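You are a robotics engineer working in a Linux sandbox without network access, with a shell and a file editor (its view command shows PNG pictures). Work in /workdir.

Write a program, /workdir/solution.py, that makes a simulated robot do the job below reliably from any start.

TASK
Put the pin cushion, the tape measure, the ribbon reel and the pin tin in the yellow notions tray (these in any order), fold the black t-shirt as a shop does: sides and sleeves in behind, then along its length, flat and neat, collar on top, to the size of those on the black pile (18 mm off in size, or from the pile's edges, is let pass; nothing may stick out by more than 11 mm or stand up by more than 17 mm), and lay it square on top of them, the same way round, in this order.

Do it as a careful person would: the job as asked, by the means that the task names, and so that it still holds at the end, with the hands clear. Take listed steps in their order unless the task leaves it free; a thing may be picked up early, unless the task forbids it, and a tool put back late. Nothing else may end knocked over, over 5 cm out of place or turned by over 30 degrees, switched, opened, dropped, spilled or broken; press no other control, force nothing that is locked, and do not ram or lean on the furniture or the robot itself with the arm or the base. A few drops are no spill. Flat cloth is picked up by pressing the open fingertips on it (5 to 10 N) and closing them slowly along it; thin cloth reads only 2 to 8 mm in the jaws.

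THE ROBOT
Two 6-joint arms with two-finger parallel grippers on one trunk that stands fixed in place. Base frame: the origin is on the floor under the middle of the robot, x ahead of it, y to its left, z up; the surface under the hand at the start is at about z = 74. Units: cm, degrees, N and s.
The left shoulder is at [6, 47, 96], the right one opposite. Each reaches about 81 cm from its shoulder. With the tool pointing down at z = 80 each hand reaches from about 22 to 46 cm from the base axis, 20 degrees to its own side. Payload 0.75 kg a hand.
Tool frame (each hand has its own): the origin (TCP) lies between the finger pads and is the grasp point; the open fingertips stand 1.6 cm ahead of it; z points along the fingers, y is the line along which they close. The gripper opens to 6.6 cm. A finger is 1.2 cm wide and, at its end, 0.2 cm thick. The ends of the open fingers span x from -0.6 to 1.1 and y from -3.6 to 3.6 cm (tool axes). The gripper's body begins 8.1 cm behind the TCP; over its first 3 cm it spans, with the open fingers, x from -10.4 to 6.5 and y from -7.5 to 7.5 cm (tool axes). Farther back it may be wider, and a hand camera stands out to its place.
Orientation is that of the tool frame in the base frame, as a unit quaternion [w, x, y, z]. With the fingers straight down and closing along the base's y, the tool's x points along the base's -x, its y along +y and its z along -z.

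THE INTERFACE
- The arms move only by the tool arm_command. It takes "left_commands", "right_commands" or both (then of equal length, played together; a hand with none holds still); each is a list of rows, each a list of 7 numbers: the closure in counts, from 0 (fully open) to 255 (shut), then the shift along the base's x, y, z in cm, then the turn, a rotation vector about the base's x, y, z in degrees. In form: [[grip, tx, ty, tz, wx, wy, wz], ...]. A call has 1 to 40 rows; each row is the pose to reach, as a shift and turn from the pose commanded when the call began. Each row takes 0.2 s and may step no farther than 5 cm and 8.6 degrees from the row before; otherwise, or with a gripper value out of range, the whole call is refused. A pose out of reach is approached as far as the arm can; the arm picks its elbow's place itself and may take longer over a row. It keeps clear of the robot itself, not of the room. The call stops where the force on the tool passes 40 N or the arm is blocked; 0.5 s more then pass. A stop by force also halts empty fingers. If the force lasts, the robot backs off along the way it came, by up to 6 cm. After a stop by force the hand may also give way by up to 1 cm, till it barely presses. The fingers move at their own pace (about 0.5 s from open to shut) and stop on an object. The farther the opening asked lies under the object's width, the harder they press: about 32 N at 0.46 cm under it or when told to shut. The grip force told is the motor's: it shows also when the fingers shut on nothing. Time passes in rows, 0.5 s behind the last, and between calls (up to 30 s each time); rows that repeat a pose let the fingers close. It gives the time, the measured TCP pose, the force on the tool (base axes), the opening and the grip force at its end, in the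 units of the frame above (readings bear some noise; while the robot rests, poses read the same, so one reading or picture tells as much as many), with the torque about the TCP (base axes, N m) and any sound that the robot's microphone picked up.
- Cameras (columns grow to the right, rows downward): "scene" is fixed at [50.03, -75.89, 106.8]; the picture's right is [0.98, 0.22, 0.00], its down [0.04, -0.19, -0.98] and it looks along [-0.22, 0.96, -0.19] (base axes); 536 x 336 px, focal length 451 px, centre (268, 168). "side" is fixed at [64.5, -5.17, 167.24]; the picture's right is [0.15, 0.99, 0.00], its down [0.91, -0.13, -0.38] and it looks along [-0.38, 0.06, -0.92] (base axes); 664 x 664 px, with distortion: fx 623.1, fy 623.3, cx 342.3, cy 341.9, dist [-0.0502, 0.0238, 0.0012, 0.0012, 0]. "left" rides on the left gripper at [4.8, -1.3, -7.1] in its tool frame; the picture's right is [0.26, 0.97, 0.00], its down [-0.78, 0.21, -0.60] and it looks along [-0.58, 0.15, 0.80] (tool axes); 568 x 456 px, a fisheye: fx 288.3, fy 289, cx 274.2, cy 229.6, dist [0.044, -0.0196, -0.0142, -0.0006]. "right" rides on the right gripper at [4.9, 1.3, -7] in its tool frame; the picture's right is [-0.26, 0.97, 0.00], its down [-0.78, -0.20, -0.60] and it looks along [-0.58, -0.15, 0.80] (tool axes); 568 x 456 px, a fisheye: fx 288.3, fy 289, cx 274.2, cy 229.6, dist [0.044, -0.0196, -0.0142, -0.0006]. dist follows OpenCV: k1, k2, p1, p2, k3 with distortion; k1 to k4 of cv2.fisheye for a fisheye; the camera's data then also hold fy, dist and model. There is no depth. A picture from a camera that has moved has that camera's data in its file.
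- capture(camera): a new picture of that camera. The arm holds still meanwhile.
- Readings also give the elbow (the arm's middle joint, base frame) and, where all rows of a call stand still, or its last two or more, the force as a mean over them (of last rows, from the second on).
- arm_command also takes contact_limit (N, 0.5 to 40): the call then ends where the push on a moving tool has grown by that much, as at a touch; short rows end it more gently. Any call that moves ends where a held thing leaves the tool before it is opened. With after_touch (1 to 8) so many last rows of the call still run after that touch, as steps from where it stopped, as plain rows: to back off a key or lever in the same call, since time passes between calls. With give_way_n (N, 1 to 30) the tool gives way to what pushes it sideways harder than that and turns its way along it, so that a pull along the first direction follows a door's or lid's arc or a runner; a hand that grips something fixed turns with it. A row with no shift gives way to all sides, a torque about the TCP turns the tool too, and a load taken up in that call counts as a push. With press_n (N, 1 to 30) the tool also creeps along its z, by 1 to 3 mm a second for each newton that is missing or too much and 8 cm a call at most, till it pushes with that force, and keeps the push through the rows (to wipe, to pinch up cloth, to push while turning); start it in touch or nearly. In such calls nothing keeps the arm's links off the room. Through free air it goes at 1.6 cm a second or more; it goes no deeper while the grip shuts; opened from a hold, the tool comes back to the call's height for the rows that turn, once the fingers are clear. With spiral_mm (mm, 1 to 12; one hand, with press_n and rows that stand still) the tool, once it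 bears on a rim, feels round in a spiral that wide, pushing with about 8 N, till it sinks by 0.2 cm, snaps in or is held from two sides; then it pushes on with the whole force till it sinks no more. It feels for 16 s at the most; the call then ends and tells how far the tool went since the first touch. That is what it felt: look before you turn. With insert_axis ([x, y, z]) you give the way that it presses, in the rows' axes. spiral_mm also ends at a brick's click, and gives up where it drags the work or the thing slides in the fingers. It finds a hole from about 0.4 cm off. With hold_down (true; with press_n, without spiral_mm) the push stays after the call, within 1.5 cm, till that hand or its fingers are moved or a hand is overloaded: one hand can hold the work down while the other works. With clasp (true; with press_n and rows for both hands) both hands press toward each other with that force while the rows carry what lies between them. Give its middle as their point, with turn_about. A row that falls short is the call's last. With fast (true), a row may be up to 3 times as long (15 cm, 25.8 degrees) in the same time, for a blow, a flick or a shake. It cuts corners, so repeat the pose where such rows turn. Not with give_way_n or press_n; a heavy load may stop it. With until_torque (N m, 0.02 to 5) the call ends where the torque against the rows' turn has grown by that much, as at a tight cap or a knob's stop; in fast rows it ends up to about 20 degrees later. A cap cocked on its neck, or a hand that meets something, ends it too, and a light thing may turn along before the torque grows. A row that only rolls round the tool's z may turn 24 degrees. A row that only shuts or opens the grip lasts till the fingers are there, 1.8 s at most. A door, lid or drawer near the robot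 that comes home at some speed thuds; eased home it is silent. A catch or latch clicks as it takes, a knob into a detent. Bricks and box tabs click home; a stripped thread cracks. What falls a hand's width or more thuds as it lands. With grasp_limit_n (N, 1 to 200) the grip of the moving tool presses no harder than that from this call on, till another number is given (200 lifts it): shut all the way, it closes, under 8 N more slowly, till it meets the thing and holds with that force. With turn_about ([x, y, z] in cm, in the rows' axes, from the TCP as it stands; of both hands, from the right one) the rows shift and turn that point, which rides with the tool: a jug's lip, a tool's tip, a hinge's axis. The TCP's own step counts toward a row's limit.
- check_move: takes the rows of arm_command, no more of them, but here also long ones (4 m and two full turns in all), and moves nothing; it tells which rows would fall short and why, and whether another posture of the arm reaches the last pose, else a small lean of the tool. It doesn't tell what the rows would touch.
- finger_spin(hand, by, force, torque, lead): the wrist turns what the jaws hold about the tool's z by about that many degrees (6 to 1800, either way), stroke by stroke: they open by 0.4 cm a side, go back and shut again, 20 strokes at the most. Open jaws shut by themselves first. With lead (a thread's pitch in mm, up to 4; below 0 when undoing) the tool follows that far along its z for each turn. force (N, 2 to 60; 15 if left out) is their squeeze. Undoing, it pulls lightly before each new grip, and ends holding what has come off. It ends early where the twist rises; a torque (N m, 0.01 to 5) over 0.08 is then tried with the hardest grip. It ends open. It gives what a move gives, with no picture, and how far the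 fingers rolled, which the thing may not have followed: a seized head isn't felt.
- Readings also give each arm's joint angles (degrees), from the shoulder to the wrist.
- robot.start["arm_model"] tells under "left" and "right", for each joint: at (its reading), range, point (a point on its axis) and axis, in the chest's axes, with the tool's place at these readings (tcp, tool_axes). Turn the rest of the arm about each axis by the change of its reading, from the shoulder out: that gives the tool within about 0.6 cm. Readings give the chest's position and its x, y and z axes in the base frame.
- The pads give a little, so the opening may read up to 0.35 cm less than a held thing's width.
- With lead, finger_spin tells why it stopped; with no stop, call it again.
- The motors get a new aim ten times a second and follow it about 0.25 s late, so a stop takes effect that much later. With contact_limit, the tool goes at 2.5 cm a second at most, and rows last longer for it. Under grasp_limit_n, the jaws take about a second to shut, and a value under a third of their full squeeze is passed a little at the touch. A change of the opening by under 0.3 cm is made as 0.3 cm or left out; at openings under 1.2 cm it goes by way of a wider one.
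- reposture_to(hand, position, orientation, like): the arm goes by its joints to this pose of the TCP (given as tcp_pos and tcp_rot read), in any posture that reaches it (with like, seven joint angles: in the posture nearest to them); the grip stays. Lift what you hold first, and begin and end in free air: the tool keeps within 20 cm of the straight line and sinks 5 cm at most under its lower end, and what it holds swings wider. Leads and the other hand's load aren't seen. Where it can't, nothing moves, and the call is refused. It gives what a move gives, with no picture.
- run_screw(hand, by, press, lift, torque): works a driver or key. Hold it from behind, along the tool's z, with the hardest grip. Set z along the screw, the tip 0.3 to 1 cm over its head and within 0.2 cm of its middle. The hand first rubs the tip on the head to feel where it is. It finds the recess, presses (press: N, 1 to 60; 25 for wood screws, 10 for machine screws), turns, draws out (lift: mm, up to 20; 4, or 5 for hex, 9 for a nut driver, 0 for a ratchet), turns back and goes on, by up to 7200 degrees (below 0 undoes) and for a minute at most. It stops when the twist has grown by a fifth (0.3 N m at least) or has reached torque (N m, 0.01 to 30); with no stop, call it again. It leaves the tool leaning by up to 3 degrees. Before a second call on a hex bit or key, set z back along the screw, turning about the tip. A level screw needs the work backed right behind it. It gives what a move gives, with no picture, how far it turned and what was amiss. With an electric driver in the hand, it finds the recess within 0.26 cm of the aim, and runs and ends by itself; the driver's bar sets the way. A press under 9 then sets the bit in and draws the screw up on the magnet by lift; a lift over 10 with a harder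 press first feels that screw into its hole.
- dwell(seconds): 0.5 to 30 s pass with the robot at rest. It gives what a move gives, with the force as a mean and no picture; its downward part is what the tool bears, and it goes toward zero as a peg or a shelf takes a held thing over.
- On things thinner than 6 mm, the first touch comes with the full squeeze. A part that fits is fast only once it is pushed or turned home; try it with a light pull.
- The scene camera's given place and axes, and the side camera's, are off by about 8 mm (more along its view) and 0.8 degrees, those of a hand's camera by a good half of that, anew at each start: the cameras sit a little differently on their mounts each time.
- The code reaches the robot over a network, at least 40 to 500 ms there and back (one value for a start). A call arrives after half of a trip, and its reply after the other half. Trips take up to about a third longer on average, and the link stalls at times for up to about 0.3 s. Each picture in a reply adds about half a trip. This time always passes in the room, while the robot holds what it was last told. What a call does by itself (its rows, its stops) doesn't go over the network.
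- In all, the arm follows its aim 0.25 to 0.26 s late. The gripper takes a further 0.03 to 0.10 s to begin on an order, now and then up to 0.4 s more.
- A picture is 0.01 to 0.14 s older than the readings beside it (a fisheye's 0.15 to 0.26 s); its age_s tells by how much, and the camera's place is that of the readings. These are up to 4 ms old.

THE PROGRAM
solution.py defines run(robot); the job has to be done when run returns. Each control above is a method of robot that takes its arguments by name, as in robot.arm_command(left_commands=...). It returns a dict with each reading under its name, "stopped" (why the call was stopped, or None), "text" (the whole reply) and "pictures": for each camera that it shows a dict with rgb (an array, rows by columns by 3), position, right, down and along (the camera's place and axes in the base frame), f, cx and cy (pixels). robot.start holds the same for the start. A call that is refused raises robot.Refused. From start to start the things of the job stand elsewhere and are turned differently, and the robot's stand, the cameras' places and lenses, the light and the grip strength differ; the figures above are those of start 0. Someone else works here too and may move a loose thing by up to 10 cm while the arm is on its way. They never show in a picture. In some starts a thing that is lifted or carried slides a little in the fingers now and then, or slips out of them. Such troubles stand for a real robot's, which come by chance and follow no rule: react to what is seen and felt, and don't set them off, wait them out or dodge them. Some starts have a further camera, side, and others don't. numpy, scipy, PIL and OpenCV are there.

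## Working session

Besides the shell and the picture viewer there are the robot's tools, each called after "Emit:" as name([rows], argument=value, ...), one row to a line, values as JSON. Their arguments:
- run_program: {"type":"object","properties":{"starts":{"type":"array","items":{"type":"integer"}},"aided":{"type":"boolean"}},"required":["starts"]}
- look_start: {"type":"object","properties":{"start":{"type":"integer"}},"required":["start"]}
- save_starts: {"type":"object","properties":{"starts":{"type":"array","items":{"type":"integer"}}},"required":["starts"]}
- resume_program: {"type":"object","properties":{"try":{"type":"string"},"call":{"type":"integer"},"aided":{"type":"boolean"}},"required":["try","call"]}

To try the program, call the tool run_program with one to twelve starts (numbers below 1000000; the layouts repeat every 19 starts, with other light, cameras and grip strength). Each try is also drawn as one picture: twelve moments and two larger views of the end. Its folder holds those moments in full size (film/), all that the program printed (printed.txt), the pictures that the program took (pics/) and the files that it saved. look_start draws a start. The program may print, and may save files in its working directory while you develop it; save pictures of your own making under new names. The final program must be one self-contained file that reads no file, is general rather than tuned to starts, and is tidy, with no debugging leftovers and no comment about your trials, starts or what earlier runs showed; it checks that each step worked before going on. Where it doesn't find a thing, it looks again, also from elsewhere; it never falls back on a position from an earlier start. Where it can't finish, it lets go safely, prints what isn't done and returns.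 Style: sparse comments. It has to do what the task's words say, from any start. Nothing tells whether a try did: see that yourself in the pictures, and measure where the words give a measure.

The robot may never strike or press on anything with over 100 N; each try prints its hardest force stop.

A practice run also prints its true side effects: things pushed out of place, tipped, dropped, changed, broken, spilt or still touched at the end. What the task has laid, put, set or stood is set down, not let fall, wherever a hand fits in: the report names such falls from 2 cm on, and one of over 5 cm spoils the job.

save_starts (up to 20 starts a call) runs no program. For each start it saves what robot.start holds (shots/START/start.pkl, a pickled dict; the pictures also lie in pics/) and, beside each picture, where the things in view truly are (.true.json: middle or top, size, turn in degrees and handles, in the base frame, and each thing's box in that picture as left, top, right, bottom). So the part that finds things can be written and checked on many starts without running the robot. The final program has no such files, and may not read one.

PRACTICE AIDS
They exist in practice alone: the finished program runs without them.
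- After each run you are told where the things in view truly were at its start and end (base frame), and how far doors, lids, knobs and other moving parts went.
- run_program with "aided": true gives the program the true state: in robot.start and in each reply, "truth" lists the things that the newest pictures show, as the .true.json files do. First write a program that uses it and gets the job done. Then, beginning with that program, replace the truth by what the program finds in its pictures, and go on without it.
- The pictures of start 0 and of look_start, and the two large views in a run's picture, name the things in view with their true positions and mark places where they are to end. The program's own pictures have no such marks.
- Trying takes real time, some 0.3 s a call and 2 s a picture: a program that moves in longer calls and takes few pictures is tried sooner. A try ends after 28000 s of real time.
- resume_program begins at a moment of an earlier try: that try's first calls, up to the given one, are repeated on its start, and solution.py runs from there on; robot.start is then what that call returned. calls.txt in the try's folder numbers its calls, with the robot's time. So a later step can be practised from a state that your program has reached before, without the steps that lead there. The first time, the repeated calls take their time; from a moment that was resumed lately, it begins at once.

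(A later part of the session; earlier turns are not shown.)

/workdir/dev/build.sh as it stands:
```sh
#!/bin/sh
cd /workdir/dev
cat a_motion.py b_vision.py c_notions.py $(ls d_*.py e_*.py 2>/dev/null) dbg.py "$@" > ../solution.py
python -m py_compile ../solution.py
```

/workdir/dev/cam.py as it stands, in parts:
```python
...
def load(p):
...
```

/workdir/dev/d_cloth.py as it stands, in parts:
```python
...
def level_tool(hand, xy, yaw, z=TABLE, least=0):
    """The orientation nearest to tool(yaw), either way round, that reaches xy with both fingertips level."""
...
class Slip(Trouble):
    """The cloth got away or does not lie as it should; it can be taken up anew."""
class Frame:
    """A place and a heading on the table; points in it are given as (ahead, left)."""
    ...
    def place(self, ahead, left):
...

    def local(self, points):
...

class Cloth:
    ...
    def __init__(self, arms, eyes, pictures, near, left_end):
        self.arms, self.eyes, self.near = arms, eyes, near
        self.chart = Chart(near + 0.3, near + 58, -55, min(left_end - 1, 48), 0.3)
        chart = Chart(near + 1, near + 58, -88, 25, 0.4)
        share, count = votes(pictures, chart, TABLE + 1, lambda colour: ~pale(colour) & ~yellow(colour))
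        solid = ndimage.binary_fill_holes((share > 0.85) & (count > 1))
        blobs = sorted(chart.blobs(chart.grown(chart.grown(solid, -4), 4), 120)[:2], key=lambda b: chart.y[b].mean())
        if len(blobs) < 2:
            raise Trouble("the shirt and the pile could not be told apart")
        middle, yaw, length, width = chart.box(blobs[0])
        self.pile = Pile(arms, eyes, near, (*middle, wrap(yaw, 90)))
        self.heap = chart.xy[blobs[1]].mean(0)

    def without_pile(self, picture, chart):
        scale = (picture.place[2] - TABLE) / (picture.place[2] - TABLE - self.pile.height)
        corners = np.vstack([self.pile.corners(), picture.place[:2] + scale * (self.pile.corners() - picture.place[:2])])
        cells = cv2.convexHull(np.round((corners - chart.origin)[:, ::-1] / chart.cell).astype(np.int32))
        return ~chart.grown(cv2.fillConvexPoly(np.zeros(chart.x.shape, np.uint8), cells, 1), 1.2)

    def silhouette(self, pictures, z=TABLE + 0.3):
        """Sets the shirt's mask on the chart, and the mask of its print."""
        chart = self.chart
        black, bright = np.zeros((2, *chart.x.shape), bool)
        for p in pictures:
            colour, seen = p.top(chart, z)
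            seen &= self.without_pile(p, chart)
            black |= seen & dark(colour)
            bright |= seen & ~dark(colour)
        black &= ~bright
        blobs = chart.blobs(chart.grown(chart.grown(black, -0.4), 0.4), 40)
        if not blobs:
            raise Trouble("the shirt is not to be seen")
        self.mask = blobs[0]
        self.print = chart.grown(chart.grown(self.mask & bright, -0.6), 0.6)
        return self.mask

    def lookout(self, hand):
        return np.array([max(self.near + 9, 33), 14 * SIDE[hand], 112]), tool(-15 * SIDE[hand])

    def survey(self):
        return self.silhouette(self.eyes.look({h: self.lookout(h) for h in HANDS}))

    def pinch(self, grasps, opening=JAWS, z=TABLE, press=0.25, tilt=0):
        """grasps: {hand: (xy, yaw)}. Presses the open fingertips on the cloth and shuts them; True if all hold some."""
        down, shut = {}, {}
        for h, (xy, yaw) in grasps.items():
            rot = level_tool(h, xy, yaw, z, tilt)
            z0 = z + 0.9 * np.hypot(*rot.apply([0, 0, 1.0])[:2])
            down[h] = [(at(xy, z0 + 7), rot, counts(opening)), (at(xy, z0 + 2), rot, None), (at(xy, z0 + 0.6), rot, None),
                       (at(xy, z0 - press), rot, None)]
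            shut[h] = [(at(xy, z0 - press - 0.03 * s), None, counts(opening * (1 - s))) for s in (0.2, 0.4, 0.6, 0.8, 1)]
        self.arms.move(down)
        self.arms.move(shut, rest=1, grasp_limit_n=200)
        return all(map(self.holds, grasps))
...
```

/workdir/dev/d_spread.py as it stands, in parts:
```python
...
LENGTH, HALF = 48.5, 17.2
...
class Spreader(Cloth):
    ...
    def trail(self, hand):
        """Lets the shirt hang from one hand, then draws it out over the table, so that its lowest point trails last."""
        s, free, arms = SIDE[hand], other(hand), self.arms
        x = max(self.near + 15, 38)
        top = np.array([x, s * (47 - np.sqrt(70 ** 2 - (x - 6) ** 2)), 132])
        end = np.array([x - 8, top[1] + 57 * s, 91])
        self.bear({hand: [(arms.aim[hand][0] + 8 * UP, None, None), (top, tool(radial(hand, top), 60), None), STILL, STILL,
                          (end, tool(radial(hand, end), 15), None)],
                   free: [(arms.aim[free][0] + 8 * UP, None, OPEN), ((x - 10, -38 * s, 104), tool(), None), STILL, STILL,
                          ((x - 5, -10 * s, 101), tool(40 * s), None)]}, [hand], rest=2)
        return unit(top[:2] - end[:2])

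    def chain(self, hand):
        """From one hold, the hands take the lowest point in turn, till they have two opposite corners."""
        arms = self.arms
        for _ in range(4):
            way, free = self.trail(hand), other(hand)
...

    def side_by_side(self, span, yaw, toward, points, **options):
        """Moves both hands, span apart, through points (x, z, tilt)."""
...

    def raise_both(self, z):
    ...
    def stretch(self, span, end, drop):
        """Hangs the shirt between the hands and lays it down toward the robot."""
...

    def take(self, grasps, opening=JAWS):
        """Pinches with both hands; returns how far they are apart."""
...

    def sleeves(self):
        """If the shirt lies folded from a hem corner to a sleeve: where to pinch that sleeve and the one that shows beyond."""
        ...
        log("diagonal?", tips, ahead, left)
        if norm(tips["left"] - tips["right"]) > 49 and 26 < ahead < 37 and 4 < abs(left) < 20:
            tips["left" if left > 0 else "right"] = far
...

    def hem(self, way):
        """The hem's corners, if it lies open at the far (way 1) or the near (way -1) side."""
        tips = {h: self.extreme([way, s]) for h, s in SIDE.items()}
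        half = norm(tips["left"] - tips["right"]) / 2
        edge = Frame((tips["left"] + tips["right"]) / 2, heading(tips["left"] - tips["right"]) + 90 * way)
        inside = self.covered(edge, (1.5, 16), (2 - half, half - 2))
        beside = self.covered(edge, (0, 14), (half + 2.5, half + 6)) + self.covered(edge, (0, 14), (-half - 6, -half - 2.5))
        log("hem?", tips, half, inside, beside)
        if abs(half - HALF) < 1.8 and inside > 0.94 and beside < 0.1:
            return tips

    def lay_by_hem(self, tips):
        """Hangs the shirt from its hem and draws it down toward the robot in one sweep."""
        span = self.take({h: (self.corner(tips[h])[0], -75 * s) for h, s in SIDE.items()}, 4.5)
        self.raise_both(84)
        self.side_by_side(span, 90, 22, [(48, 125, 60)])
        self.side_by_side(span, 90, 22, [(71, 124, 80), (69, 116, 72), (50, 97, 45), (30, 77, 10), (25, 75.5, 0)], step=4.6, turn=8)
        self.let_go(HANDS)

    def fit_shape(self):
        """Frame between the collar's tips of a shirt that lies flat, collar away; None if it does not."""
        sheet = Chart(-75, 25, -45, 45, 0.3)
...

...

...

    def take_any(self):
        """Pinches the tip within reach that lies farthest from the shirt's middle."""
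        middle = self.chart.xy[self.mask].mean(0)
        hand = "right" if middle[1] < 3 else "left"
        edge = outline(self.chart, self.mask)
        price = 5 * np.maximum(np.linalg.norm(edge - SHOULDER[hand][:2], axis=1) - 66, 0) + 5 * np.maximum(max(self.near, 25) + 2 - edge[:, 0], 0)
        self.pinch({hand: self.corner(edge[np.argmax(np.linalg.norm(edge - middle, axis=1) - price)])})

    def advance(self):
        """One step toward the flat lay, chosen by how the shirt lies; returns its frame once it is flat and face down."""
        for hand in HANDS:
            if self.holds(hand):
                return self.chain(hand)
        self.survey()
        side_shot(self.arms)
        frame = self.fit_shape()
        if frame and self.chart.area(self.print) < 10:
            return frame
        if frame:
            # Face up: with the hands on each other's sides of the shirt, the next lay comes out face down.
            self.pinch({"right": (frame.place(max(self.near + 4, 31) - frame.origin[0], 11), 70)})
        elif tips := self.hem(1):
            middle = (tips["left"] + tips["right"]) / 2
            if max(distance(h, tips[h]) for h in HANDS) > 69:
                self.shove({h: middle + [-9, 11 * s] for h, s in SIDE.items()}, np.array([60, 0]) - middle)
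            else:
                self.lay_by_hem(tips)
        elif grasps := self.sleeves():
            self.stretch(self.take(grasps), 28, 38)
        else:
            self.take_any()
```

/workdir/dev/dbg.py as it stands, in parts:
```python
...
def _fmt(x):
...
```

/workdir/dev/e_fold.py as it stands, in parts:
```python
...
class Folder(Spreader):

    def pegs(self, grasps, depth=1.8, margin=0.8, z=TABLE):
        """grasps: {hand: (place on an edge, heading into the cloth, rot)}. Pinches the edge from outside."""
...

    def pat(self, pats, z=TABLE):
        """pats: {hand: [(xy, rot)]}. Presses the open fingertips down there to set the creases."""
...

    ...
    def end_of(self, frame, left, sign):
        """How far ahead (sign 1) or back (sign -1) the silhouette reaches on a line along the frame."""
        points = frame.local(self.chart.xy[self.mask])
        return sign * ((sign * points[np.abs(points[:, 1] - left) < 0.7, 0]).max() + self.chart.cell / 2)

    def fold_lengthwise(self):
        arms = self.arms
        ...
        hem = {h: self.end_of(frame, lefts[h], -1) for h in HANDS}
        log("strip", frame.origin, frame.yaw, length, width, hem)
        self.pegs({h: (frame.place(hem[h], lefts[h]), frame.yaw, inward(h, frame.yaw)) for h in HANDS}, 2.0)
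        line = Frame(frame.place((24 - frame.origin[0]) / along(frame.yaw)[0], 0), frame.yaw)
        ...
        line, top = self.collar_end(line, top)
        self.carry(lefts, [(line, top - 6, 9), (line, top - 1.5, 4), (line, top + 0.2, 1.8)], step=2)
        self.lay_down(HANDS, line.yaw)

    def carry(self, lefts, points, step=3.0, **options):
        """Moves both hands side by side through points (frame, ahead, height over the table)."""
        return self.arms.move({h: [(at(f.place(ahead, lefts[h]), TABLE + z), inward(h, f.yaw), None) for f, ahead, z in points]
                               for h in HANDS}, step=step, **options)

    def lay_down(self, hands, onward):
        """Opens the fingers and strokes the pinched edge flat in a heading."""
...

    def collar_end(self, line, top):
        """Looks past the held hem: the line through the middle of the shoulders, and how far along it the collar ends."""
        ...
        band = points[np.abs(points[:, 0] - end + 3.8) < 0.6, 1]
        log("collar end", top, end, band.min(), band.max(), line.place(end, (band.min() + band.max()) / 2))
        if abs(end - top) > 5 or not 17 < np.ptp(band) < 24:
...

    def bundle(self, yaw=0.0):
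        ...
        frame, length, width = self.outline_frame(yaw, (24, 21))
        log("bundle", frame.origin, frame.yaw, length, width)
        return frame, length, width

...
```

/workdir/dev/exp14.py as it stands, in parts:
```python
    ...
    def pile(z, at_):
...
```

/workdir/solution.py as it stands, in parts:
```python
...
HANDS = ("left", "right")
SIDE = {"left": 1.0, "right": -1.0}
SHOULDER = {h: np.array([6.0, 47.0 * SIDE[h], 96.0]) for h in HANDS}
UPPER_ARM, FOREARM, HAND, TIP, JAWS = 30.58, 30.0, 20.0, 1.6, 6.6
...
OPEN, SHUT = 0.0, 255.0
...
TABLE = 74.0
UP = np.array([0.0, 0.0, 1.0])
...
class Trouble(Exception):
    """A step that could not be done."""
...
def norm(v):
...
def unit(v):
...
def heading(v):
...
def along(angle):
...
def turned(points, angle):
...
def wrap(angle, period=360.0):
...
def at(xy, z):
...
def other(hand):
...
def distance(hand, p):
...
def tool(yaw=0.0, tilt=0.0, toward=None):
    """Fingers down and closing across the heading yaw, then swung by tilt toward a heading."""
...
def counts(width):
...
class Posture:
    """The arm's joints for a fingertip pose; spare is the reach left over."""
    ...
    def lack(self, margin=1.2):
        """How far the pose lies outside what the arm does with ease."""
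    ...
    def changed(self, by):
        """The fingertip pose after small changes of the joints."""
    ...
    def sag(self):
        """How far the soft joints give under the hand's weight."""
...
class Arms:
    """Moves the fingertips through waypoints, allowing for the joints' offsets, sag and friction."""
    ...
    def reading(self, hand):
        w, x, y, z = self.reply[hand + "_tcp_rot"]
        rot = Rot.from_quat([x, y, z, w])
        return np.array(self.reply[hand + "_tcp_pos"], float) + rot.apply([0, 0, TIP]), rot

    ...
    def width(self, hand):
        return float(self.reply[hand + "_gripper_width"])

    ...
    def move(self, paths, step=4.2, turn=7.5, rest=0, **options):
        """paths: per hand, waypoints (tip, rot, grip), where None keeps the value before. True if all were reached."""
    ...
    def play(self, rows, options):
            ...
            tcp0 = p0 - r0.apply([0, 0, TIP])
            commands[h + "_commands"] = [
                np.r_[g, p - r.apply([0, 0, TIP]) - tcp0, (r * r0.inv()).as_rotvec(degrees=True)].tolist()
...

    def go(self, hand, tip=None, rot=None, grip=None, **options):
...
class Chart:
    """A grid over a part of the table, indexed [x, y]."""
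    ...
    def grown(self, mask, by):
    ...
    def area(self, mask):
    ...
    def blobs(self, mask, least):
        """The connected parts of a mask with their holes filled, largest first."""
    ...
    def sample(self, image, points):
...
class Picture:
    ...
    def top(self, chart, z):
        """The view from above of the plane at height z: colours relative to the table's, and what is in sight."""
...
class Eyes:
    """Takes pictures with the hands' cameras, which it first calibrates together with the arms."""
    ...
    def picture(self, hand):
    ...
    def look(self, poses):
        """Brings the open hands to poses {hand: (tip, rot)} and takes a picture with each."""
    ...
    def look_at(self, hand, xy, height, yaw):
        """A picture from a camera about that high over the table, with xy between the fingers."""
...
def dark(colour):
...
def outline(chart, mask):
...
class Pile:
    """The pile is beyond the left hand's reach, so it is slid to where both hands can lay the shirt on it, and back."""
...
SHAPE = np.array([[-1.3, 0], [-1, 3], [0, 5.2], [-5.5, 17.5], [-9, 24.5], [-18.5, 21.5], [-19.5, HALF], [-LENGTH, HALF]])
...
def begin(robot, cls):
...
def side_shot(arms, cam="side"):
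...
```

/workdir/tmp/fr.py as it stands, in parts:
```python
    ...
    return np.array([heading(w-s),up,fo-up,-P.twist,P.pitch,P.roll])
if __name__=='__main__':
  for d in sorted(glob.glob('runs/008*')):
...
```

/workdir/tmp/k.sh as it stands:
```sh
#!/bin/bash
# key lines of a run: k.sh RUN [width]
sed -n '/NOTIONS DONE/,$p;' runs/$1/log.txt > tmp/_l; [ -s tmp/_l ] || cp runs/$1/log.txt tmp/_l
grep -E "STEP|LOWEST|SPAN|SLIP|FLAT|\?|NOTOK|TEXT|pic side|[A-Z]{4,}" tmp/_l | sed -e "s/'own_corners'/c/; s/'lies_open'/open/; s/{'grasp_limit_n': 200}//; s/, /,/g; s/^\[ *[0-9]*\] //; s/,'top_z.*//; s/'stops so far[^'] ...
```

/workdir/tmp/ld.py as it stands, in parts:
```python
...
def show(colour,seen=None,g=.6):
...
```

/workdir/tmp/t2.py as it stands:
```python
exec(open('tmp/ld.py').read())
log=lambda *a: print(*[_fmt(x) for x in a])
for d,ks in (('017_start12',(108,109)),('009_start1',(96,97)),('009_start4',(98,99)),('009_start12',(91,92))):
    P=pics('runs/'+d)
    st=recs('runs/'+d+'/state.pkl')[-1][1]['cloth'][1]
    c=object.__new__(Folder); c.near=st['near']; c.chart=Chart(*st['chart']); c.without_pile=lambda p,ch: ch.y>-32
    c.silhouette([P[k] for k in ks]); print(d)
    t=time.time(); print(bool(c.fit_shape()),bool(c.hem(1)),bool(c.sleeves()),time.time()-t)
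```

```bash
cd /workdir; python - <<'E'
s=open('dev/d_cloth.py').read()
s=s[:s.index("    def without_pile(")]
s=s.replace("        self.heap = chart.xy[blobs[1]].mean(0)\n","")
s+='''    def without_pile(self, picture, chart):
        scale = (picture.place[2] - TABLE) / (picture.place[2] - TABLE - self.pile.height)
        corners = np.vstack([self.pile.corners(), picture.place[:2] + scale * (self.pile.corners() - picture.place[:2])])
        cells = cv2.convexHull(np.round((corners - chart.origin)[:, ::-1] / chart.cell).astype(np.int32))
        return ~chart.grown(cv2.fillConvexPoly(np.zeros(chart.x.shape, np.uint8), cells, 1), 1.2)

    def silhouette(self, pictures):
        """Sets the shirt's mask on the chart, and the mask of its print; False if it is not in the pictures."""
        chart = self.chart
        black, bright = np.zeros((2, *chart.x.shape), bool)
        for p in pictures:
            colour, seen = p.top(chart, TABLE + 0.3)
            seen &= self.without_pile(p, chart)
            black |= seen & dark(colour)
            bright |= seen & ~dark(colour)
        for self.mask in chart.blobs(chart.grown(chart.grown(black & ~bright, -0.4), 0.4), 40)[:1]:
            self.print, self.pictures = chart.grown(chart.grown(self.mask & bright, -0.6), 0.6), pictures
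            return True
        return False

    def survey(self):
        """Looks at the shirt with both hands, from elsewhere if it does not show."""
        for y, yaw in ((14, -15), (34, 5)):
            if self.silhouette(self.eyes.look({h: (np.array([max(self.near + 9, 33), y * s, 112]), tool(yaw * s)) for h, s in SIDE.items()})):
                return
        raise Trouble("the shirt is not to be seen")

    def extreme(self, direction):
        edge = outline(self.chart, self.mask)
        return edge[np.argmax(edge @ direction)]

    def corner(self, tip, depth=1.6):
        """The place to pinch a tip of the silhouette, and the heading into the cloth there."""
        around = self.mask & (np.linalg.norm(self.chart.xy - tip, axis=-1) < 4)
        inward = unit(self.chart.xy[around].mean(0) - tip)
        return tip + depth * inward, heading(inward)

    def covered(self, frame, ahead, left):
        """The share of an oblong, given by its ranges in a frame, that the silhouette covers."""
        points = np.stack(np.meshgrid(np.arange(*ahead, 0.5), np.arange(*left, 0.5)), -1)
        return float(self.chart.sample(self.mask, frame.origin + turned(points, frame.yaw)).mean())

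    def holds(self, hand):
        return self.arms.grip[hand] == SHUT and self.arms.width(hand) > 0.04

    def grasp(self, down, shut):
        """Plays the way down and the closing; True if all these hands then hold cloth."""
        self.arms.move(down)
        if not self.arms.move(shut, rest=1, grasp_limit_n=200):
            self.arms.move({h: [(None, None, SHUT)] for h in shut}, rest=2)
        return all(map(self.holds, shut))

    def pinch(self, grasps):
        """grasps: {hand: (xy, yaw)}. Presses the open fingertips on the cloth and shuts them."""
        down, shut = {}, {}
        for h, (xy, yaw) in grasps.items():
            rot = level_tool(h, xy, yaw)
            z = TABLE - 0.2 + 0.9 * norm(rot.apply([0, 0, 1.0])[:2])
            down[h] = [(at(xy, z + dz), rot, counts(5.6)) for dz in (8, 2.2, 0.8, 0)]
            shut[h] = [(at(xy, z), None, counts(5.6 * (1 - s))) for s in (0.2, 0.4, 0.6, 0.8, 1)]
        return self.grasp(down, shut)

    def pegs(self, grasps, depth=1.8, margin=0.8):
        """grasps: {hand: (place on an edge, heading into the cloth, rot)}. Pinches the edge from outside."""
        down, shut, opening = {}, {}, depth + margin
        for h, (edge, into, rot) in grasps.items():
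            closing = rot.apply([0, 1.0, 0])
            closing *= np.sign(closing[:2] @ along(into))
            onward = at(unit(closing[:2]), 0)
            outer = at(edge, TABLE - 0.2 + 0.9 * abs(rot.apply([1.0, 0, 0])[2])) - margin * onward
            down[h] = [(outer + opening / 2 * closing + dz * UP, rot, counts(opening)) for dz in (7, 2.2, 0.8, 0)]
            shut[h] = [(outer + 0.75 * s * opening * onward + (1 - s) * opening / 2 * closing, None, counts(opening * (1 - s)))
                       for s in (0.25, 0.5, 0.75, 1)]
        return self.grasp(down, shut)

    def bear(self, paths, hands=HANDS, **options):
        """A move with cloth in these hands."""
        if not self.arms.move(paths, **options) or not all(map(self.holds, hands)):
            raise Slip("the shirt slipped from the fingers")

    def let_go(self, hands, opening=4.0, lift=7.0):
        self.arms.move({h: [(None, None, counts(opening)), (self.arms.aim[h][0] + lift * UP, None, None)] for h in hands})

    def lay_down(self, hands, onward, far=3.5):
        """Opens the fingers and strokes the pinched edge flat in a heading."""
        stroke = at(far * along(onward), 0)
        self.arms.move({h: [(None, None, counts(2.4))] + [(self.arms.aim[h][0] + share * stroke + dz * UP, None, None)
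                                                           for share, dz in ((0.7, 0), (1, 2), (1, 7))] for h in hands}, step=2.5)

    def shove(self, start, goal, ahead, half, thickness=0.3):
        """Slides the shirt from one frame to another, under a light press of both hands side by side."""
        z = TABLE + thickness
        self.arms.move({h: [(at(start.place(ahead, half * s), z + dz), tool(-45 * s, 35), counts(2.0)) for dz in (6, 1.3, 0)]
                        for h, s in SIDE.items()})
        self.arms.move({h: [(at(goal.place(ahead, half * s), z + dz), None, None) for dz in (0, 1.5, 6)]
                        for h, s in SIDE.items()}, step=1.8)
'''
s=s.replace('''        for self.mask in chart.blobs(chart.grown(chart.grown(black & ~bright, -0.4), 0.4), 40)[:1]:
            self.print, self.pictures = chart.grown(chart.grown(self.mask & bright, -0.6), 0.6), pictures
            return True
        return False
''','''        blobs = chart.blobs(chart.grown(chart.grown(black & ~bright, -0.4), 0.4), 40)
        if blobs:
            self.mask, self.pictures = blobs[0], pictures
            self.print = chart.grown(chart.grown(self.mask & bright, -0.6), 0.6)
        return bool(blobs)
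''')
s=s.replace("        self.chart = Chart(near + 0.3","        self.takes, self.regrasped = 0, False\n        self.chart = Chart(near + 0.3")
open('dev/d_cloth.py','w').write(s)

s=open('dev/d_spread.py').read()
def rep(a,b):
    global s
    assert a in s,a
    s=s.replace(a,b)
rep("((x - 5, -10 * s, 101), tool(40 * s), None)]}","((x - 5, -5 * s, 104), tool(), None)]}")
i,j=s.index("    def chain("),s.index("    def side_by_side")
s=s[:i]+'''    def take_lowest(self, hand, way):
        watch = self.arms.aim[hand]
        for depth in (1.5, 2.5, 4):
            if self.silhouette([self.eyes.picture(hand)]):
                log("LOWEST", hand, self.extreme(way))
                side_shot(self.arms)
                if self.pinch({hand: self.corner(self.extreme(way), depth)}):
                    return
                self.let_go([hand])
                self.arms.go(hand, *watch, OPEN, rest=2)
            else:
                self.arms.go(hand, watch[0] - at(3 * depth * way, -4), rest=2)
        raise Slip("the shirt's lowest point could not be pinched")

    def chain(self, hand):
        """From one hold, the hands take the lowest point in turn, till they have two corners far apart."""
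        for _ in range(3):
            self.take_lowest(other(hand), self.trail(hand))
            span, hand = norm(self.arms.tip("left") - self.arms.tip("right")) + 2, other(hand)
            log("SPAN", span)
            if span > 47:
                break
        self.stretch(span, self.near + 3.5, 35)
        self.regrasped = False

'''+s[j:]
i,j=s.index("    def take(self"),s.index("    def sleeves")
s=s[:i]+'''    def span(self, grasped):
        """How far apart the hands can hold what they have just taken from the table."""
        if not grasped:
            self.let_go(HANDS)
            raise Slip("a corner of the shirt could not be pinched")
        return norm(self.arms.aim["left"][0] - self.arms.aim["right"][0]) + 0.6

'''+s[j:]
rep("> 49 and 26 < ahead < 37 and 4 < abs(left) < 20","> 47 and 21 < ahead < 39 and 3 < abs(left) < 22")
i,j=s.index("    def hem(self"),s.index("    def fit_shape")
s=s[:i]+'''    def hem(self, way):
        """Frame in the middle of the hem, and half its length, if it lies open at the far (way 1) or the near (way -1) side."""
        left, right = self.extreme([way, 1]), self.extreme([way, -1])
        edge, half = Frame((left + right) / 2, heading(left - right) - 90), norm(left - right) / 2
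        body = sorted([-1.5 * way, -15 * way])
        inside = self.covered(edge, body, (2 - half, half - 2))
        beside = self.covered(edge, body, (half + 2.5, half + 6)) + self.covered(edge, body, (-half - 6, -half - 2.5))
        log("hem?", left, right, half, inside, beside)
        if abs(half - HALF) < 1.8 and inside > 0.94 and beside < 0.1:
            return edge, half

    def lay_by_hem(self, edge, half, way):
        """Hangs the shirt from the corners of its hem and draws it down toward the robot in one sweep."""
        corners = {h: edge.place(0, s * (half - 0.7)) for h, s in SIDE.items()}
        span = self.span(self.pegs({h: (xy, edge.yaw + 90 + 90 * way, level_tool(h, xy, edge.yaw + 90)) for h, xy in corners.items()}))
        self.raise_both(84)
        self.side_by_side(span, 90, 22, [(48, 125, 60)])
        self.side_by_side(span, 90, 22, [(71, 124, 80), (69, 116, 72), (50, 97, 45), (30, 77, 10), (24.5, 75.3, 0)], step=4.6, turn=8)
        self.lay_down(HANDS, 180, 1.5)

'''+s[j:]
i=s.index("    def take_any")
s=s[:i]+'''    def take_any(self):
        """Pinches a tip within reach: the one farthest from the shirt's middle, and the next time the one farthest ahead."""
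        middle = self.chart.xy[self.mask].mean(0)
        hand = "right" if middle[1] < 3 else "left"
        self.arms.go(other(hand), (34, -34 * SIDE[hand], 108))
        self.silhouette(self.pictures + [self.eyes.look_at(hand, middle, 38, -10 * SIDE[hand])])
        edge = outline(self.chart, self.mask)
        score = edge[:, 0] if self.takes % 2 else np.linalg.norm(edge - middle, axis=1)
        score = score - 5 * np.maximum(np.linalg.norm(edge - SHOULDER[hand][:2], axis=1) - 68, 0)
        score -= 5 * np.maximum(max(self.near, 25) + 2 - edge[:, 0], 0)
        self.takes += 1
        for depth in (1.5, 4, 7):
            if self.pinch({hand: self.corner(edge[score.argmax()], depth)}):
                return
            self.let_go([hand])

    def advance(self):
        """One step toward the flat lay, chosen by how the shirt lies; returns its frame once it is flat and face down."""
        for hand in HANDS:
            if self.holds(hand):
                return self.chain(hand)
        self.survey()
        side_shot(self.arms)
        frame = self.fit_shape()
        if frame and self.chart.area(self.print) < 10:
            return frame
        if frame:
            # Face up: with the hands on each other's sides of the shirt, the next lay comes out face down.
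            self.pinch({"right": (frame.place(max(self.near + 4, 31) - frame.origin[0], 11), 70)})
        elif hem := self.hem(1):
            edge, half = hem
            if max(distance(h, edge.place(0, half * s)) for h, s in SIDE.items()) > 67:
                self.shove(edge, Frame((58, 0), 0), -9, 11)
            else:
                self.lay_by_hem(edge, half, 1)
        elif not self.regrasped and (grasps := self.sleeves()):
            self.stretch(self.span(self.pinch(grasps)), 28, 38)
            self.regrasped = True
        else:
            self.take_any()
'''
open('dev/d_spread.py','w').write(s)

s=open('dev/e_fold.py').read()
i,j=s.index("    def pegs("),s.index("    def pat(")
s=s[:i]+s[j:]
i,j=s.index("    def lay_down("),s.index("    def collar_end(")
s=s[:i]+s[j:]
rep("    def fold_lengthwise(self):",'''    def side_of(self, frame, ahead, sign):
        """How far to the left (sign 1) or the right (sign -1) the silhouette reaches, for each step along the frame."""
        points = frame.local(self.chart.xy[self.mask])
        return np.array([np.max(sign * points[np.abs(points[:, 0] - a) < 0.5, 1], initial=0) for a in ahead]) + self.chart.cell / 2

    def flip(self, hand, tip, frame, goal, lean=0):
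        """Pegs a tip of the silhouette and lays it over in a low arc, turned as a mirror along the frame would turn it."""
        arms, s = self.arms, SIDE[hand]
        into = self.corner(tip)[1]
        rot = level_tool(hand, tip, into + 90)
        if not self.pegs({hand: (tip, into, rot)}, 2.0):
            self.let_go([hand])
            return False
        start, yaw = arms.aim[hand][0][:2], heading(rot.apply([-1.0, 0, 1.0]))
        turn, low = wrap(2 * (frame.yaw - yaw), 180), 1.3 + np.clip(2 * (distance(hand, goal) - 70.5), 0, 4)
        arc = [(at(start + a * (goal - start), TABLE + 0.27 * norm(goal - start) * (1 - abs(2 * a - 1) ** 1.6) + low * min(1, 4 * a)),
                tool(yaw + a * turn, lean * a, frame.yaw + 90 * s), None) for a in np.linspace(0, 1, 9)[1:]]
        self.bear({hand: arc}, [hand], step=3)
        self.let_go([hand], 2.5, 5)
        arms.go(hand, at(start + [-4, 3 * s], 92), tool(-20 * s), OPEN)
        return True

    def fold_sleeves(self, frame):
        """Returns the frame between the collar's tips, with both sleeves laid over the back."""
        goal = Frame((max(64.5, self.near + 35), 0), 0)
        if norm(frame.origin - goal.origin) > 2:
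            self.shove(frame, goal, max(self.near + 4, 32) - goal.origin[0], 12)
            self.survey()
            frame = self.fit_shape() or goal
        for h, s in SIDE.items():
            for _ in range(2):
                tip = self.extreme(turned([0.25, s], frame.yaw))
                ahead, left = frame.local(self.corner(tip, 1.3)[0])
                if self.flip(h, tip, frame, frame.place(ahead, s * 20.8 - left)):
                    break
                self.survey()
            self.survey()
            side_shot(self.arms)
            log("SIDES", [self.side_of(frame, np.arange(-4, -30, -3), s).round(1) for s in (1, -1)], self.end_of(frame, 5, 1), self.end_of(frame, -5, 1))
        return frame

    def fold_sides(self, frame):
        """Slides the hem onto the table and lays its corners over."""
        goal = Frame((max(self.near + 2.5, 28) + LENGTH, 0), 0)
        self.shove(frame, goal, 63.5 - goal.origin[0], 8.5, 0.7)
        self.survey()
        side_shot(self.arms)
        levels = np.arange(-7, -17, -2)
        middle = np.median(self.side_of(goal, levels, 1) - self.side_of(goal, levels, -1)) / 2
        back = self.end_of(goal, middle, -1)
        hem = (self.side_of(goal, [back + 3], 1)[0] - self.side_of(goal, [back + 3], -1)[0]) / 2
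        log("HEM", middle, back, hem, self.end_of(goal, middle + 5, 1), self.end_of(goal, middle - 5, 1))
        frame = Frame(goal.place(back, hem), np.degrees(np.arctan2(middle - hem, -11 - back)))
        for h, s in SIDE.items():
            for _ in range(2):
                if self.flip(h, self.extreme(turned([-0.4, s], frame.yaw)), frame, frame.place(0.9, 3 * s), 15):
                    break
                self.survey()

    def fold_lengthwise(self):''')
rep('''        log("strip", frame.origin, frame.yaw, length, width, hem)
''','''        log("STRIP", frame.origin, frame.yaw, length, width, hem, [self.side_of(frame, np.arange(21, -24, -4), s).round(1) for s in (1, -1)])
        side_shot(arms)
''')
rep('log("bundle"','log("BUNDLE"'); rep('log("collar end"','log("COLLAR end"')
rep("(line, top - 1.5, 4), (line, top + 0.2, 1.8)]","(line, top - 1.0, 4), (line, top + 1.2, 1.8)]")
rep("return self.arms.move({h: [(at(f.place(ahead","self.bear({h: [(at(f.place(ahead")
open('dev/e_fold.py','w').write(s)
E
cat > dev/exp24.py <<'E'


def run(robot):
    S = begin(robot, Folder)
    c, arms = S["cloth"], S["arms"]
    for k in range(10):
        try:
            log("STEP", k)
            frame = c.advance()
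            if frame:
                log("FLAT")
                print("flat", k)
                frame = c.fold_sleeves(frame)
                c.fold_sides(frame)
                c.fold_lengthwise()
                c.bundle()
                side_shot(arms)
                side_shot(arms, "scene")
                break
        except Slip as e:
            log("SLIP", e)
    else:
        c.survey(); side_shot(arms)
E
dev/build.sh exp24.py; python -m pyflakes solution.py 2>/dev/null | head; sed -i 's/c.silhouette(\[P/c.silhouette([P/' tmp/t2.py; python tmp/t2.py | tail -8
```

```text
hem? [52.35, 8.3] [51.75, -24.7] 16.5 1.0 0.81
diagonal? {'left': [36.75, 23.9], 'right': [34.35, -24.7]} 21.93 -12.13
False False True 0.027463674545288086
009_start12
flat? [63.97, -1.35, 0.58] [1.84, 10.98, 15.0] 16.74
hem? [63.35, 13.7] [61.85, -19.6] 16.67 1.0 0.0
diagonal? {'left': [28.55, 24.5], 'right': [28.85, -24.7]} 34.73 13.59
False True True 0.014505386352539062
```

```bash
cd /workdir; python - <<'E'
s=open('dev/e_fold.py').read()
s=s.replace("return sign * ((sign * points[np.abs(points[:, 1] - left) < 0.7, 0]).max() + self.chart.cell / 2)","return sign * (np.max(sign * points[np.abs(points[:, 1] - left) < 0.7, 0], initial=-99) + self.chart.cell / 2)")
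open('dev/e_fold.py','w').write(s)
E
dev/build.sh exp24.py
```

```text
(no output)
```

Emit:
run_program(starts=[0,1,4,5,6,8,15,16], aided=true)

```text
start 0: the program crashed; ended at 36 s after 24 calls; force stops 0; side effects: none; picture: runs/033_start0/film.png
truly, at the start (base frame, cm): pin cushion middle [36.3, 24.5, 75.6], turned -104.0 degrees; yellow notions tray top [52.1, 22.6, 74.4], turned 93.0 degrees; tape measure middle [40.9, 1.6, 75.0], turned 3.0 degrees; ribbon reel middle [35.2, 12.5, 75.1], turned 147.0 degrees; pin tin middle [33.7, 4.4, 75.0], turned -103.0 degrees; black t-shirt middle [47.1, -18.7, 77.0], its own corners (two of the hem, then the upper outer ends) [[39.0, -18.8, 74.2], [46.7, -21.8, 74.4], [48.2, -27.3, 74.1], [39.4, -11.6, 74.1]], the middle of its top edge [57.3, -18.5, 74.9], 18% lying open; notions tray middle [52.1, 22.6, 75.5], turned -87.0 degrees
truly, at the end (base frame, cm): pin cushion middle [36.3, 24.5, 75.6], turned -104.0 degrees; yellow notions tray top [52.1, 22.6, 74.4], turned 93.0 degrees; tape measure middle [40.9, 1.6, 75.0], turned 3.0 degrees; ribbon reel middle [35.2, 12.5, 75.1], turned 147.0 degrees; pin tin middle [33.7, 4.4, 75.0], turned -103.0 degrees; black t-shirt middle [47.1, -18.7, 77.0], its own corners (two of the hem, then the upper outer ends) [[39.0, -18.8, 74.2], [46.7, -21.8, 74.4], [48.2, -27.3, 74.1], [39.4, -11.6, 74.1]], the middle of its top edge [57.3, -18.5, 74.9], 18% lying open; notions tray middle [52.1, 22.6, 75.5], turned -87.0 degrees
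Traceback (most recent call last):
  File "solution.py", line 1479, in run
    S = begin(robot, Folder)
  File "solution.py", line 1423, in begin
    log("table", near, left_end, "pile", cloth.pile.pose, "heap", cloth.heap)
                                                                  ^^^^^^^^^^
AttributeError: 'Folder' object has no attribute 'heap'

start 1: the program crashed; ended at 36 s after 24 calls; force stops 0; side effects: none; picture: runs/033_start1/film.png
truly, at the start (base frame, cm): pin cushion middle [52.1, 26.9, 75.6], turned -74.0 degrees; yellow notions tray top [65.8, 16.6, 74.4], turned 86.0 degrees; tape measure middle [50.6, 7.1, 75.0], turned -40.0 degrees; ribbon reel middle [36.3, 27.0, 75.1], turned -54.0 degrees; pin tin middle [30.4, 12.7, 75.0], turned -86.0 degrees; black t-shirt middle [47.7, -14.0, 77.0], its own corners (two of the hem, then the upper outer ends) [[40.9, -9.6, 74.2], [45.7, -16.4, 74.4], [43.8, -21.8, 74.1], [45.3, -3.8, 74.1]], the middle of its top edge [56.2, -19.5, 74.9], 18% lying open
truly, at the end (base frame, cm): pin cushion middle [52.1, 26.9, 75.6], turned -74.0 degrees; yellow notions tray top [65.8, 16.6, 74.4], turned 86.0 degrees; tape measure middle [50.6, 7.1, 75.0], turned -40.0 degrees; ribbon reel middle [36.3, 27.0, 75.1], turned -54.0 degrees; pin tin middle [30.4, 12.7, 75.0], turned -86.0 degrees; black t-shirt middle [47.7, -14.0, 77.0], its own corners (two of the hem, then the upper outer ends) [[40.9, -9.6, 74.2], [45.7, -16.4, 74.4], [43.8, -21.8, 74.1], [45.3, -3.8, 74.1]], the middle of its top edge [56.2, -19.5, 74.9], 18% lying open
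Traceback (most recent call last):
  File "solution.py", line 1479, in run
    S = begin(robot, Folder)
  File "solution.py", line 1423, in begin
    log("table", near, left_end, "pile", cloth.pile.pose, "heap", cloth.heap)
                                                                  ^^^^^^^^^^
AttributeError: 'Folder' object has no attribute 'heap'

start 4: the program crashed; ended at 26 s after 24 calls; force stops 0; side effects: none; picture: runs/033_start4/film.png
truly, at the start (base frame, cm): pin cushion middle [43.3, 22.3, 75.6], turned -124.0 degrees; yellow notions tray top [62.5, 7.5, 74.4], turned 89.0 degrees; tape measure middle [36.3, 7.7, 75.0], turned -33.0 degrees; ribbon reel middle [34.8, 20.1, 75.1], turned -114.0 degrees; pin tin middle [47.8, 2.2, 75.0], turned -110.0 degrees; black t-shirt middle [52.1, -31.8, 77.0], its own corners (two of the hem, then the upper outer ends) [[44.0, -32.1, 74.2], [51.8, -34.9, 74.4], [53.3, -40.4, 74.1], [44.2, -24.8, 74.1]], the middle of its top edge [62.3, -31.4, 74.9], 18% lying open; notions tray middle [62.5, 7.5, 75.5], turned -91.0 degrees
truly, at the end (base frame, cm): pin cushion middle [43.3, 22.3, 75.6], turned -124.0 degrees; yellow notions tray top [62.5, 7.5, 74.4], turned 89.0 degrees; tape measure middle [36.3, 7.7, 75.0], turned -33.0 degrees; ribbon reel middle [34.8, 20.1, 75.1], turned -114.0 degrees; pin tin middle [47.8, 2.2, 75.0], turned -110.0 degrees; black t-shirt middle [52.1, -31.8, 77.0], its own corners (two of the hem, then the upper outer ends) [[44.0, -32.1, 74.2], [51.8, -34.9, 74.4], [53.3, -40.4, 74.1], [44.2, -24.8, 74.1]], the middle of its top edge [62.3, -31.4, 74.9], 18% lying open
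Traceback (most recent call last):
  File "solution.py", line 1479, in run
    S = begin(robot, Folder)
  File "solution.py", line 1423, in begin
    log("table", near, left_end, "pile", cloth.pile.pose, "heap", cloth.heap)
                                                                  ^^^^^^^^^^
AttributeError: 'Folder' object has no attribute 'heap'

start 5: the program crashed; ended at 30 s after 24 calls; force stops 0; side effects: none; picture: runs/033_start5/film.png
truly, at the start (base frame, cm): pin cushion middle [45.0, 22.1, 75.6], turned -80.0 degrees; yellow notions tray top [63.4, 12.6, 74.4], turned 55.0 degrees; tape measure middle [39.1, 6.8, 75.0], turned -4.0 degrees; ribbon reel middle [46.8, 8.5, 75.1], turned -94.0 degrees; pin tin middle [33.8, 14.9, 75.0], turned -98.0 degrees; black t-shirt middle [63.2, -24.0, 77.0], its own corners (two of the hem, then the upper outer ends) [[55.1, -24.2, 74.2], [62.9, -27.1, 74.4], [64.4, -32.6, 74.1], [55.4, -17.0, 74.1]], the middle of its top edge [73.4, -23.6, 74.9], 18% lying open
truly, at the end (base frame, cm): pin cushion middle [45.0, 22.1, 75.6], turned -80.0 degrees; yellow notions tray top [63.4, 12.6, 74.4], turned 55.0 degrees; tape measure middle [39.1, 6.8, 75.0], turned -4.0 degrees; ribbon reel middle [46.8, 8.5, 75.1], turned -94.0 degrees; pin tin middle [33.8, 14.9, 75.0], turned -98.0 degrees; black t-shirt middle [63.2, -24.0, 77.0], its own corners (two of the hem, then the upper outer ends) [[55.1, -24.2, 74.2], [62.9, -27.1, 74.4], [64.4, -32.6, 74.1], [55.4, -17.0, 74.1]], the middle of its top edge [73.4, -23.6, 74.9], 18% lying open
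Traceback (most recent call last):
  File "solution.py", line 1479, in run
    S = begin(robot, Folder)
  File "solution.py", line 1423, in begin
    log("table", near, left_end, "pile", cloth.pile.pose, "heap", cloth.heap)
                                                                  ^^^^^^^^^^
AttributeError: 'Folder' object has no attribute 'heap'

start 6: the program crashed; ended at 27 s after 24 calls; force stops 0; side effects: none; picture: runs/033_start6/film.png
truly, at the start (base frame, cm): pin cushion middle [48.7, 32.9, 75.6], turned -174.0 degrees; yellow notions tray top [64.9, 28.1, 74.4], turned 121.0 degrees; tape measure middle [41.5, 11.0, 75.0], turned -36.0 degrees; ribbon reel middle [31.2, 25.5, 75.1], turned -104.0 degrees; pin tin middle [32.5, 14.0, 75.0], turned -56.0 degrees; black t-shirt middle [56.0, -20.3, 77.0], its own corners (two of the hem, then the upper outer ends) [[47.9, -19.8, 74.2], [55.4, -23.4, 74.4], [56.3, -29.0, 74.1], [48.9, -12.6, 74.1]], the middle of its top edge [66.2, -21.0, 74.9], 18% lying open; notions tray middle [64.9, 28.1, 75.5], turned -59.0 degrees
truly, at the end (base frame, cm): pin cushion middle [48.7, 32.9, 75.6], turned -174.0 degrees; yellow notions tray top [64.9, 28.1, 74.4], turned 121.0 degrees; tape measure middle [41.5, 11.0, 75.0], turned -36.0 degrees; ribbon reel middle [31.2, 25.5, 75.1], turned -104.0 degrees; pin tin middle [32.5, 14.0, 75.0], turned -56.0 degrees; black t-shirt middle [56.0, -20.3, 77.0], its own corners (two of the hem, then the upper outer ends) [[47.9, -19.8, 74.2], [55.4, -23.4, 74.4], [56.3, -29.0, 74.1], [48.9, -12.6, 74.1]], the middle of its top edge [66.2, -21.0, 74.9], 18% lying open
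Traceback (most recent call last):
  File "solution.py", line 1479, in run
    S = begin(robot, Folder)
  File "solution.py", line 1423, in begin
    log("table", near, left_end, "pile", cloth.pile.pose, "heap", cloth.heap)
                                                                  ^^^^^^^^^^
AttributeError: 'Folder' object has no attribute 'heap'

start 8: the program crashed; ended at 26 s after 24 calls; force stops 0; side effects: none; picture: runs/033_start8/film.png
truly, at the start (base frame, cm): pin cushion middle [44.6, 26.8, 75.6], turned -107.0 degrees; yellow notions tray top [62.7, 12.9, 74.4], turned 95.0 degrees; tape measure middle [45.6, 9.7, 75.0], turned -17.0 degrees; ribbon reel middle [42.0, 18.3, 75.1], turned 62.0 degrees; pin tin middle [42.6, 0.4, 75.0], turned -133.0 degrees; black t-shirt middle [57.2, -29.6, 77.0], its own corners (two of the hem, then the upper outer ends) [[49.5, -27.4, 74.2], [56.0, -32.5, 74.4], [55.8, -38.2, 74.1], [52.0, -20.5, 74.1]], the middle of its top edge [67.1, -32.4, 74.9], 18% lying open; notions tray middle [62.7, 12.9, 75.5], turned -85.0 degrees
truly, at the end (base frame, cm): pin cushion middle [44.6, 26.8, 75.6], turned -107.0 degrees; yellow notions tray top [62.7, 12.9, 74.4], turned 95.0 degrees; tape measure middle [45.6, 9.7, 75.0], turned -17.0 degrees; ribbon reel middle [42.0, 18.3, 75.1], turned 62.0 degrees; pin tin middle [42.6, 0.4, 75.0], turned -133.0 degrees; black t-shirt middle [57.2, -29.6, 77.0], its own corners (two of the hem, then the upper outer ends) [[49.5, -27.4, 74.2], [56.0, -32.5, 74.4], [55.8, -38.2, 74.1], [52.0, -20.5, 74.1]], the middle of its top edge [67.1, -32.4, 74.9], 18% lying open
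Traceback (most recent call last):
  File "solution.py", line 1479, in run
    S = begin(robot, Folder)
  File "solution.py", line 1423, in begin
    log("table", near, left_end, "pile", cloth.pile.pose, "heap", cloth.heap)
                                                                  ^^^^^^^^^^
AttributeError: 'Folder' object has no attribute 'heap'

start 15: the program crashed; ended at 26 s after 24 calls; force stops 0; side effects: none; picture: runs/033_start15/film.png
truly, at the start (base frame, cm): pin cushion middle [33.7, 22.6, 75.6], turned -94.0 degrees; yellow notions tray top [61.4, 16.3, 74.4], turned 113.0 degrees; tape measure middle [41.5, 24.4, 75.0], turned -9.0 degrees; ribbon reel middle [45.3, 38.1, 75.1], turned -70.0 degrees; pin tin middle [36.1, 15.4, 75.0], turned 12.0 degrees; black t-shirt middle [54.7, -13.5, 77.0], its own corners (two of the hem, then the upper outer ends) [[47.1, -11.1, 74.2], [53.5, -16.3, 74.4], [53.1, -22.0, 74.1], [49.6, -4.3, 74.1]], the middle of its top edge [64.5, -16.5, 74.9], 18% lying open; notions tray middle [61.4, 16.3, 75.5], turned -67.0 degrees
truly, at the end (base frame, cm): pin cushion middle [33.7, 22.6, 75.6], turned -94.0 degrees; yellow notions tray top [61.4, 16.3, 74.4], turned 113.0 degrees; tape measure middle [41.5, 24.4, 75.0], turned -9.0 degrees; ribbon reel middle [45.3, 38.1, 75.1], turned -70.0 degrees; pin tin middle [36.1, 15.4, 75.0], turned 12.0 degrees; black t-shirt middle [54.7, -13.5, 77.0], its own corners (two of the hem, then the upper outer ends) [[47.1, -11.1, 74.2], [53.5, -16.3, 74.4], [53.1, -22.0, 74.1], [49.6, -4.3, 74.1]], the middle of its top edge [64.5, -16.5, 74.9], 18% lying open
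Traceback (most recent call last):
  File "solution.py", line 1479, in run
    S = begin(robot, Folder)
  File "solution.py", line 1423, in begin
    log("table", near, left_end, "pile", cloth.pile.pose, "heap", cloth.heap)
                                                                  ^^^^^^^^^^
AttributeError: 'Folder' object has no attribute 'heap'

start 16: the program crashed; ended at 35 s after 24 calls; force stops 0; side effects: none; picture: runs/033_start16/film.png
truly, at the start (base frame, cm): pin cushion middle [51.0, 27.4, 75.6], turned -80.0 degrees; yellow notions tray top [68.5, 17.7, 74.4], turned 123.0 degrees; tape measure middle [45.3, 17.7, 75.0], turned -6.0 degrees; ribbon reel middle [40.3, 31.6, 75.1], turned -85.0 degrees; pin tin middle [47.5, 10.4, 75.0], turned -79.0 degrees; black t-shirt middle [57.8, -22.8, 77.0], its own corners (two of the hem, then the upper outer ends) [[50.5, -19.6, 74.2], [56.3, -25.5, 74.4], [55.3, -31.1, 74.1], [53.7, -13.2, 74.1]], the middle of its top edge [67.2, -26.8, 74.9], 18% lying open
truly, at the end (base frame, cm): pin cushion middle [51.0, 27.4, 75.6], turned -80.0 degrees; yellow notions tray top [68.5, 17.7, 74.4], turned 123.0 degrees; tape measure middle [45.3, 17.7, 75.0], turned -6.0 degrees; ribbon reel middle [40.3, 31.6, 75.1], turned -85.0 degrees; pin tin middle [47.5, 10.4, 75.0], turned -79.0 degrees; black t-shirt middle [57.8, -22.8, 77.0], its own corners (two of the hem, then the upper outer ends) [[50.5, -19.6, 74.2], [56.3, -25.5, 74.4], [55.3, -31.1, 74.1], [53.7, -13.2, 74.1]], the middle of its top edge [67.2, -26.8, 74.9], 18% lying open
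Traceback (most recent call last):
  File "solution.py", line 1479, in run
    S = begin(robot, Folder)
  File "solution.py", line 1423, in begin
    log("table", near, left_end, "pile", cloth.pile.pose, "heap", cloth.heap)
                                                                  ^^^^^^^^^^
AttributeError: 'Folder' object has no attribute 'heap'
```

```bash
cd /workdir; sed -i 's/, "heap", cloth.heap)/)/' dev/dbg.py; cat > tmp/mock.py <<'E'
"""ideal arms + scripted silhouettes: smoke test of solution.py's cloth code"""
import os,sys,pickle,tempfile
exec(open('/workdir/solution.py').read())
os.chdir(tempfile.mkdtemp())
_keep=lambda *a:0; _snapshot=lambda:0
LOG=[]
def log(*a): LOG.append(' '.join(str(_fmt(x)) for x in a))
side_shot=lambda *a:0
class Bot:
    def __init__(s):
        s.start=pickle.load(open('/workdir/shots/0/start.pkl','rb')); s.r=dict(s.start); s.cmd={}; s.t=0
        for h in HANDS:
            w,x,y,z=s.r[h+'_tcp_rot']; s.cmd[h]=(np.array(s.r[h+'_tcp_pos'],float),Rot.from_quat([x,y,z,w]))
    def arm_command(s,**k):
        r=dict(s.r,stopped=None,text='')
        for h in HANDS:
            rows=k.get(h+'_commands')
            if rows:
                rows=np.array(rows); assert len(rows)<=40 and 0<=rows[:,0].min() and rows[:,0].max()<=255
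                P=np.vstack([[0,0,0],rows[:,1:4]]); R=Rot.from_rotvec(np.vstack([[0,0,0],rows[:,4:]]),degrees=True); m=3 if k.get('fast') else 1
                assert np.linalg.norm(np.diff(P,axis=0),axis=1).max()<=5*m and np.degrees((R[1:]*R[:-1].inv()).magnitude()).max()<=8.6*m
                p,q=s.cmd[h]; worst=max((Posture(h,p+P[i]+(R[i]*q).apply([0,0,TIP]),R[i]*q).lack(0),i) for i in range(1,len(P)))
                if worst[0]>0.3: print('  LACK',h,round(worst[0],1),np.round(p+P[worst[1]],0))
                s.cmd[h]=p,q=p+P[-1],R[-1]*q
                tip,rot=Posture(h,p+q.apply([0,0,TIP]),q).changed(Posture(h,p+q.apply([0,0,TIP]),q).sag()); x,y,z,w=rot.as_quat()
                r[h+'_tcp_pos'],r[h+'_tcp_rot'],r[h+'_gripper_width']=tip-rot.apply([0,0,TIP]),[w,x,y,z],max(JAWS*(1-rows[-1,0]/255),0.3); n=len(rows)
        s.t+=0.2*n+0.8; r['time_s']=s.t; s.r=r; return r
def rect(x0,x1,y0,y1): return np.array([[x0,y0],[x1,y0],[x1,y1],[x0,y1]],float)
def shirt(top,y=0): return np.vstack([SHAPE,SHAPE[::-1]*[1,-1]])+[top,y]
def make(near,script):
    bot=Bot(); arms=Arms(bot); eyes=Eyes(arms); eyes.picture=lambda h:None
    c=object.__new__(Folder); c.arms,c.eyes,c.near,c.takes,c.regrasped=arms,eyes,near,0,False
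    c.chart=Chart(near+.3,near+58,-55,48,.3); c.pile=Pile(arms,eyes,near,(50,-60,10))
    def sil(pictures):
        poly=script.pop(0); c.pictures=pictures
        c.mask=cv2.fillPoly(np.zeros(c.chart.x.shape,np.uint8),[np.round((np.array(poly)-c.chart.origin)[:,::-1]/.3).astype(np.int32)],1)>0; c.print=c.mask&False
        return True
    c.silhouette=sil; c.collar_end=lambda line,top:(line,top)
    return bot,c
if __name__=='__main__':
  for near in (18.75,29,34):
    heap=rect(46,66,-30,-10); T=max(64.5,near+35); G=max(near+2.5,28)+48.5; x0=max(near+3.5,28)
    cone=[[T,5],[T-3,10.5],[T-20,10.5],[T-48,17],[T-48,-17],[T-20,-10.5],[T-3,-10.5],[T,-5]]
    script=[heap,heap,[[near+12,-3],[near+20,-20],[near+3,-30]],[[near+12,-7],[near+20,20],[near+3,30]],
      [[x0,27],[x0+20,14],[x0+31,13],[x0+25,-12],[x0,-27]],[[28,24],[33,17],[65,17],[65,-17],[33,-17],[28,-24]],[[28,24],[33,17],[58,17],[58,-17],[33,-17],[28,-24]],
      shirt(69,3),shirt(T),shirt(T),cone,np.array(cone)+[G-T,0],rect(G-48,G,-10.5,10.5),rect(38,62,-10.5,10.5)]
    bot,c=make(near,script); print('near',near)
    for k in range(9):
        frame=c.advance()
        if frame: break
    frame=c.fold_sleeves(frame); c.fold_sides(frame); c.fold_lengthwise(); c.bundle()
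    print(k,len(script),round(bot.t))
E
dev/build.sh exp24.py; python tmp/mock.py
```

```text
near 18.75
  LACK left 3.8 [28.  7. 86.]
  LACK right 3.9 [28. -7. 86.]
5 0 227
near 29
5 0 194
near 34
5 0 195
```

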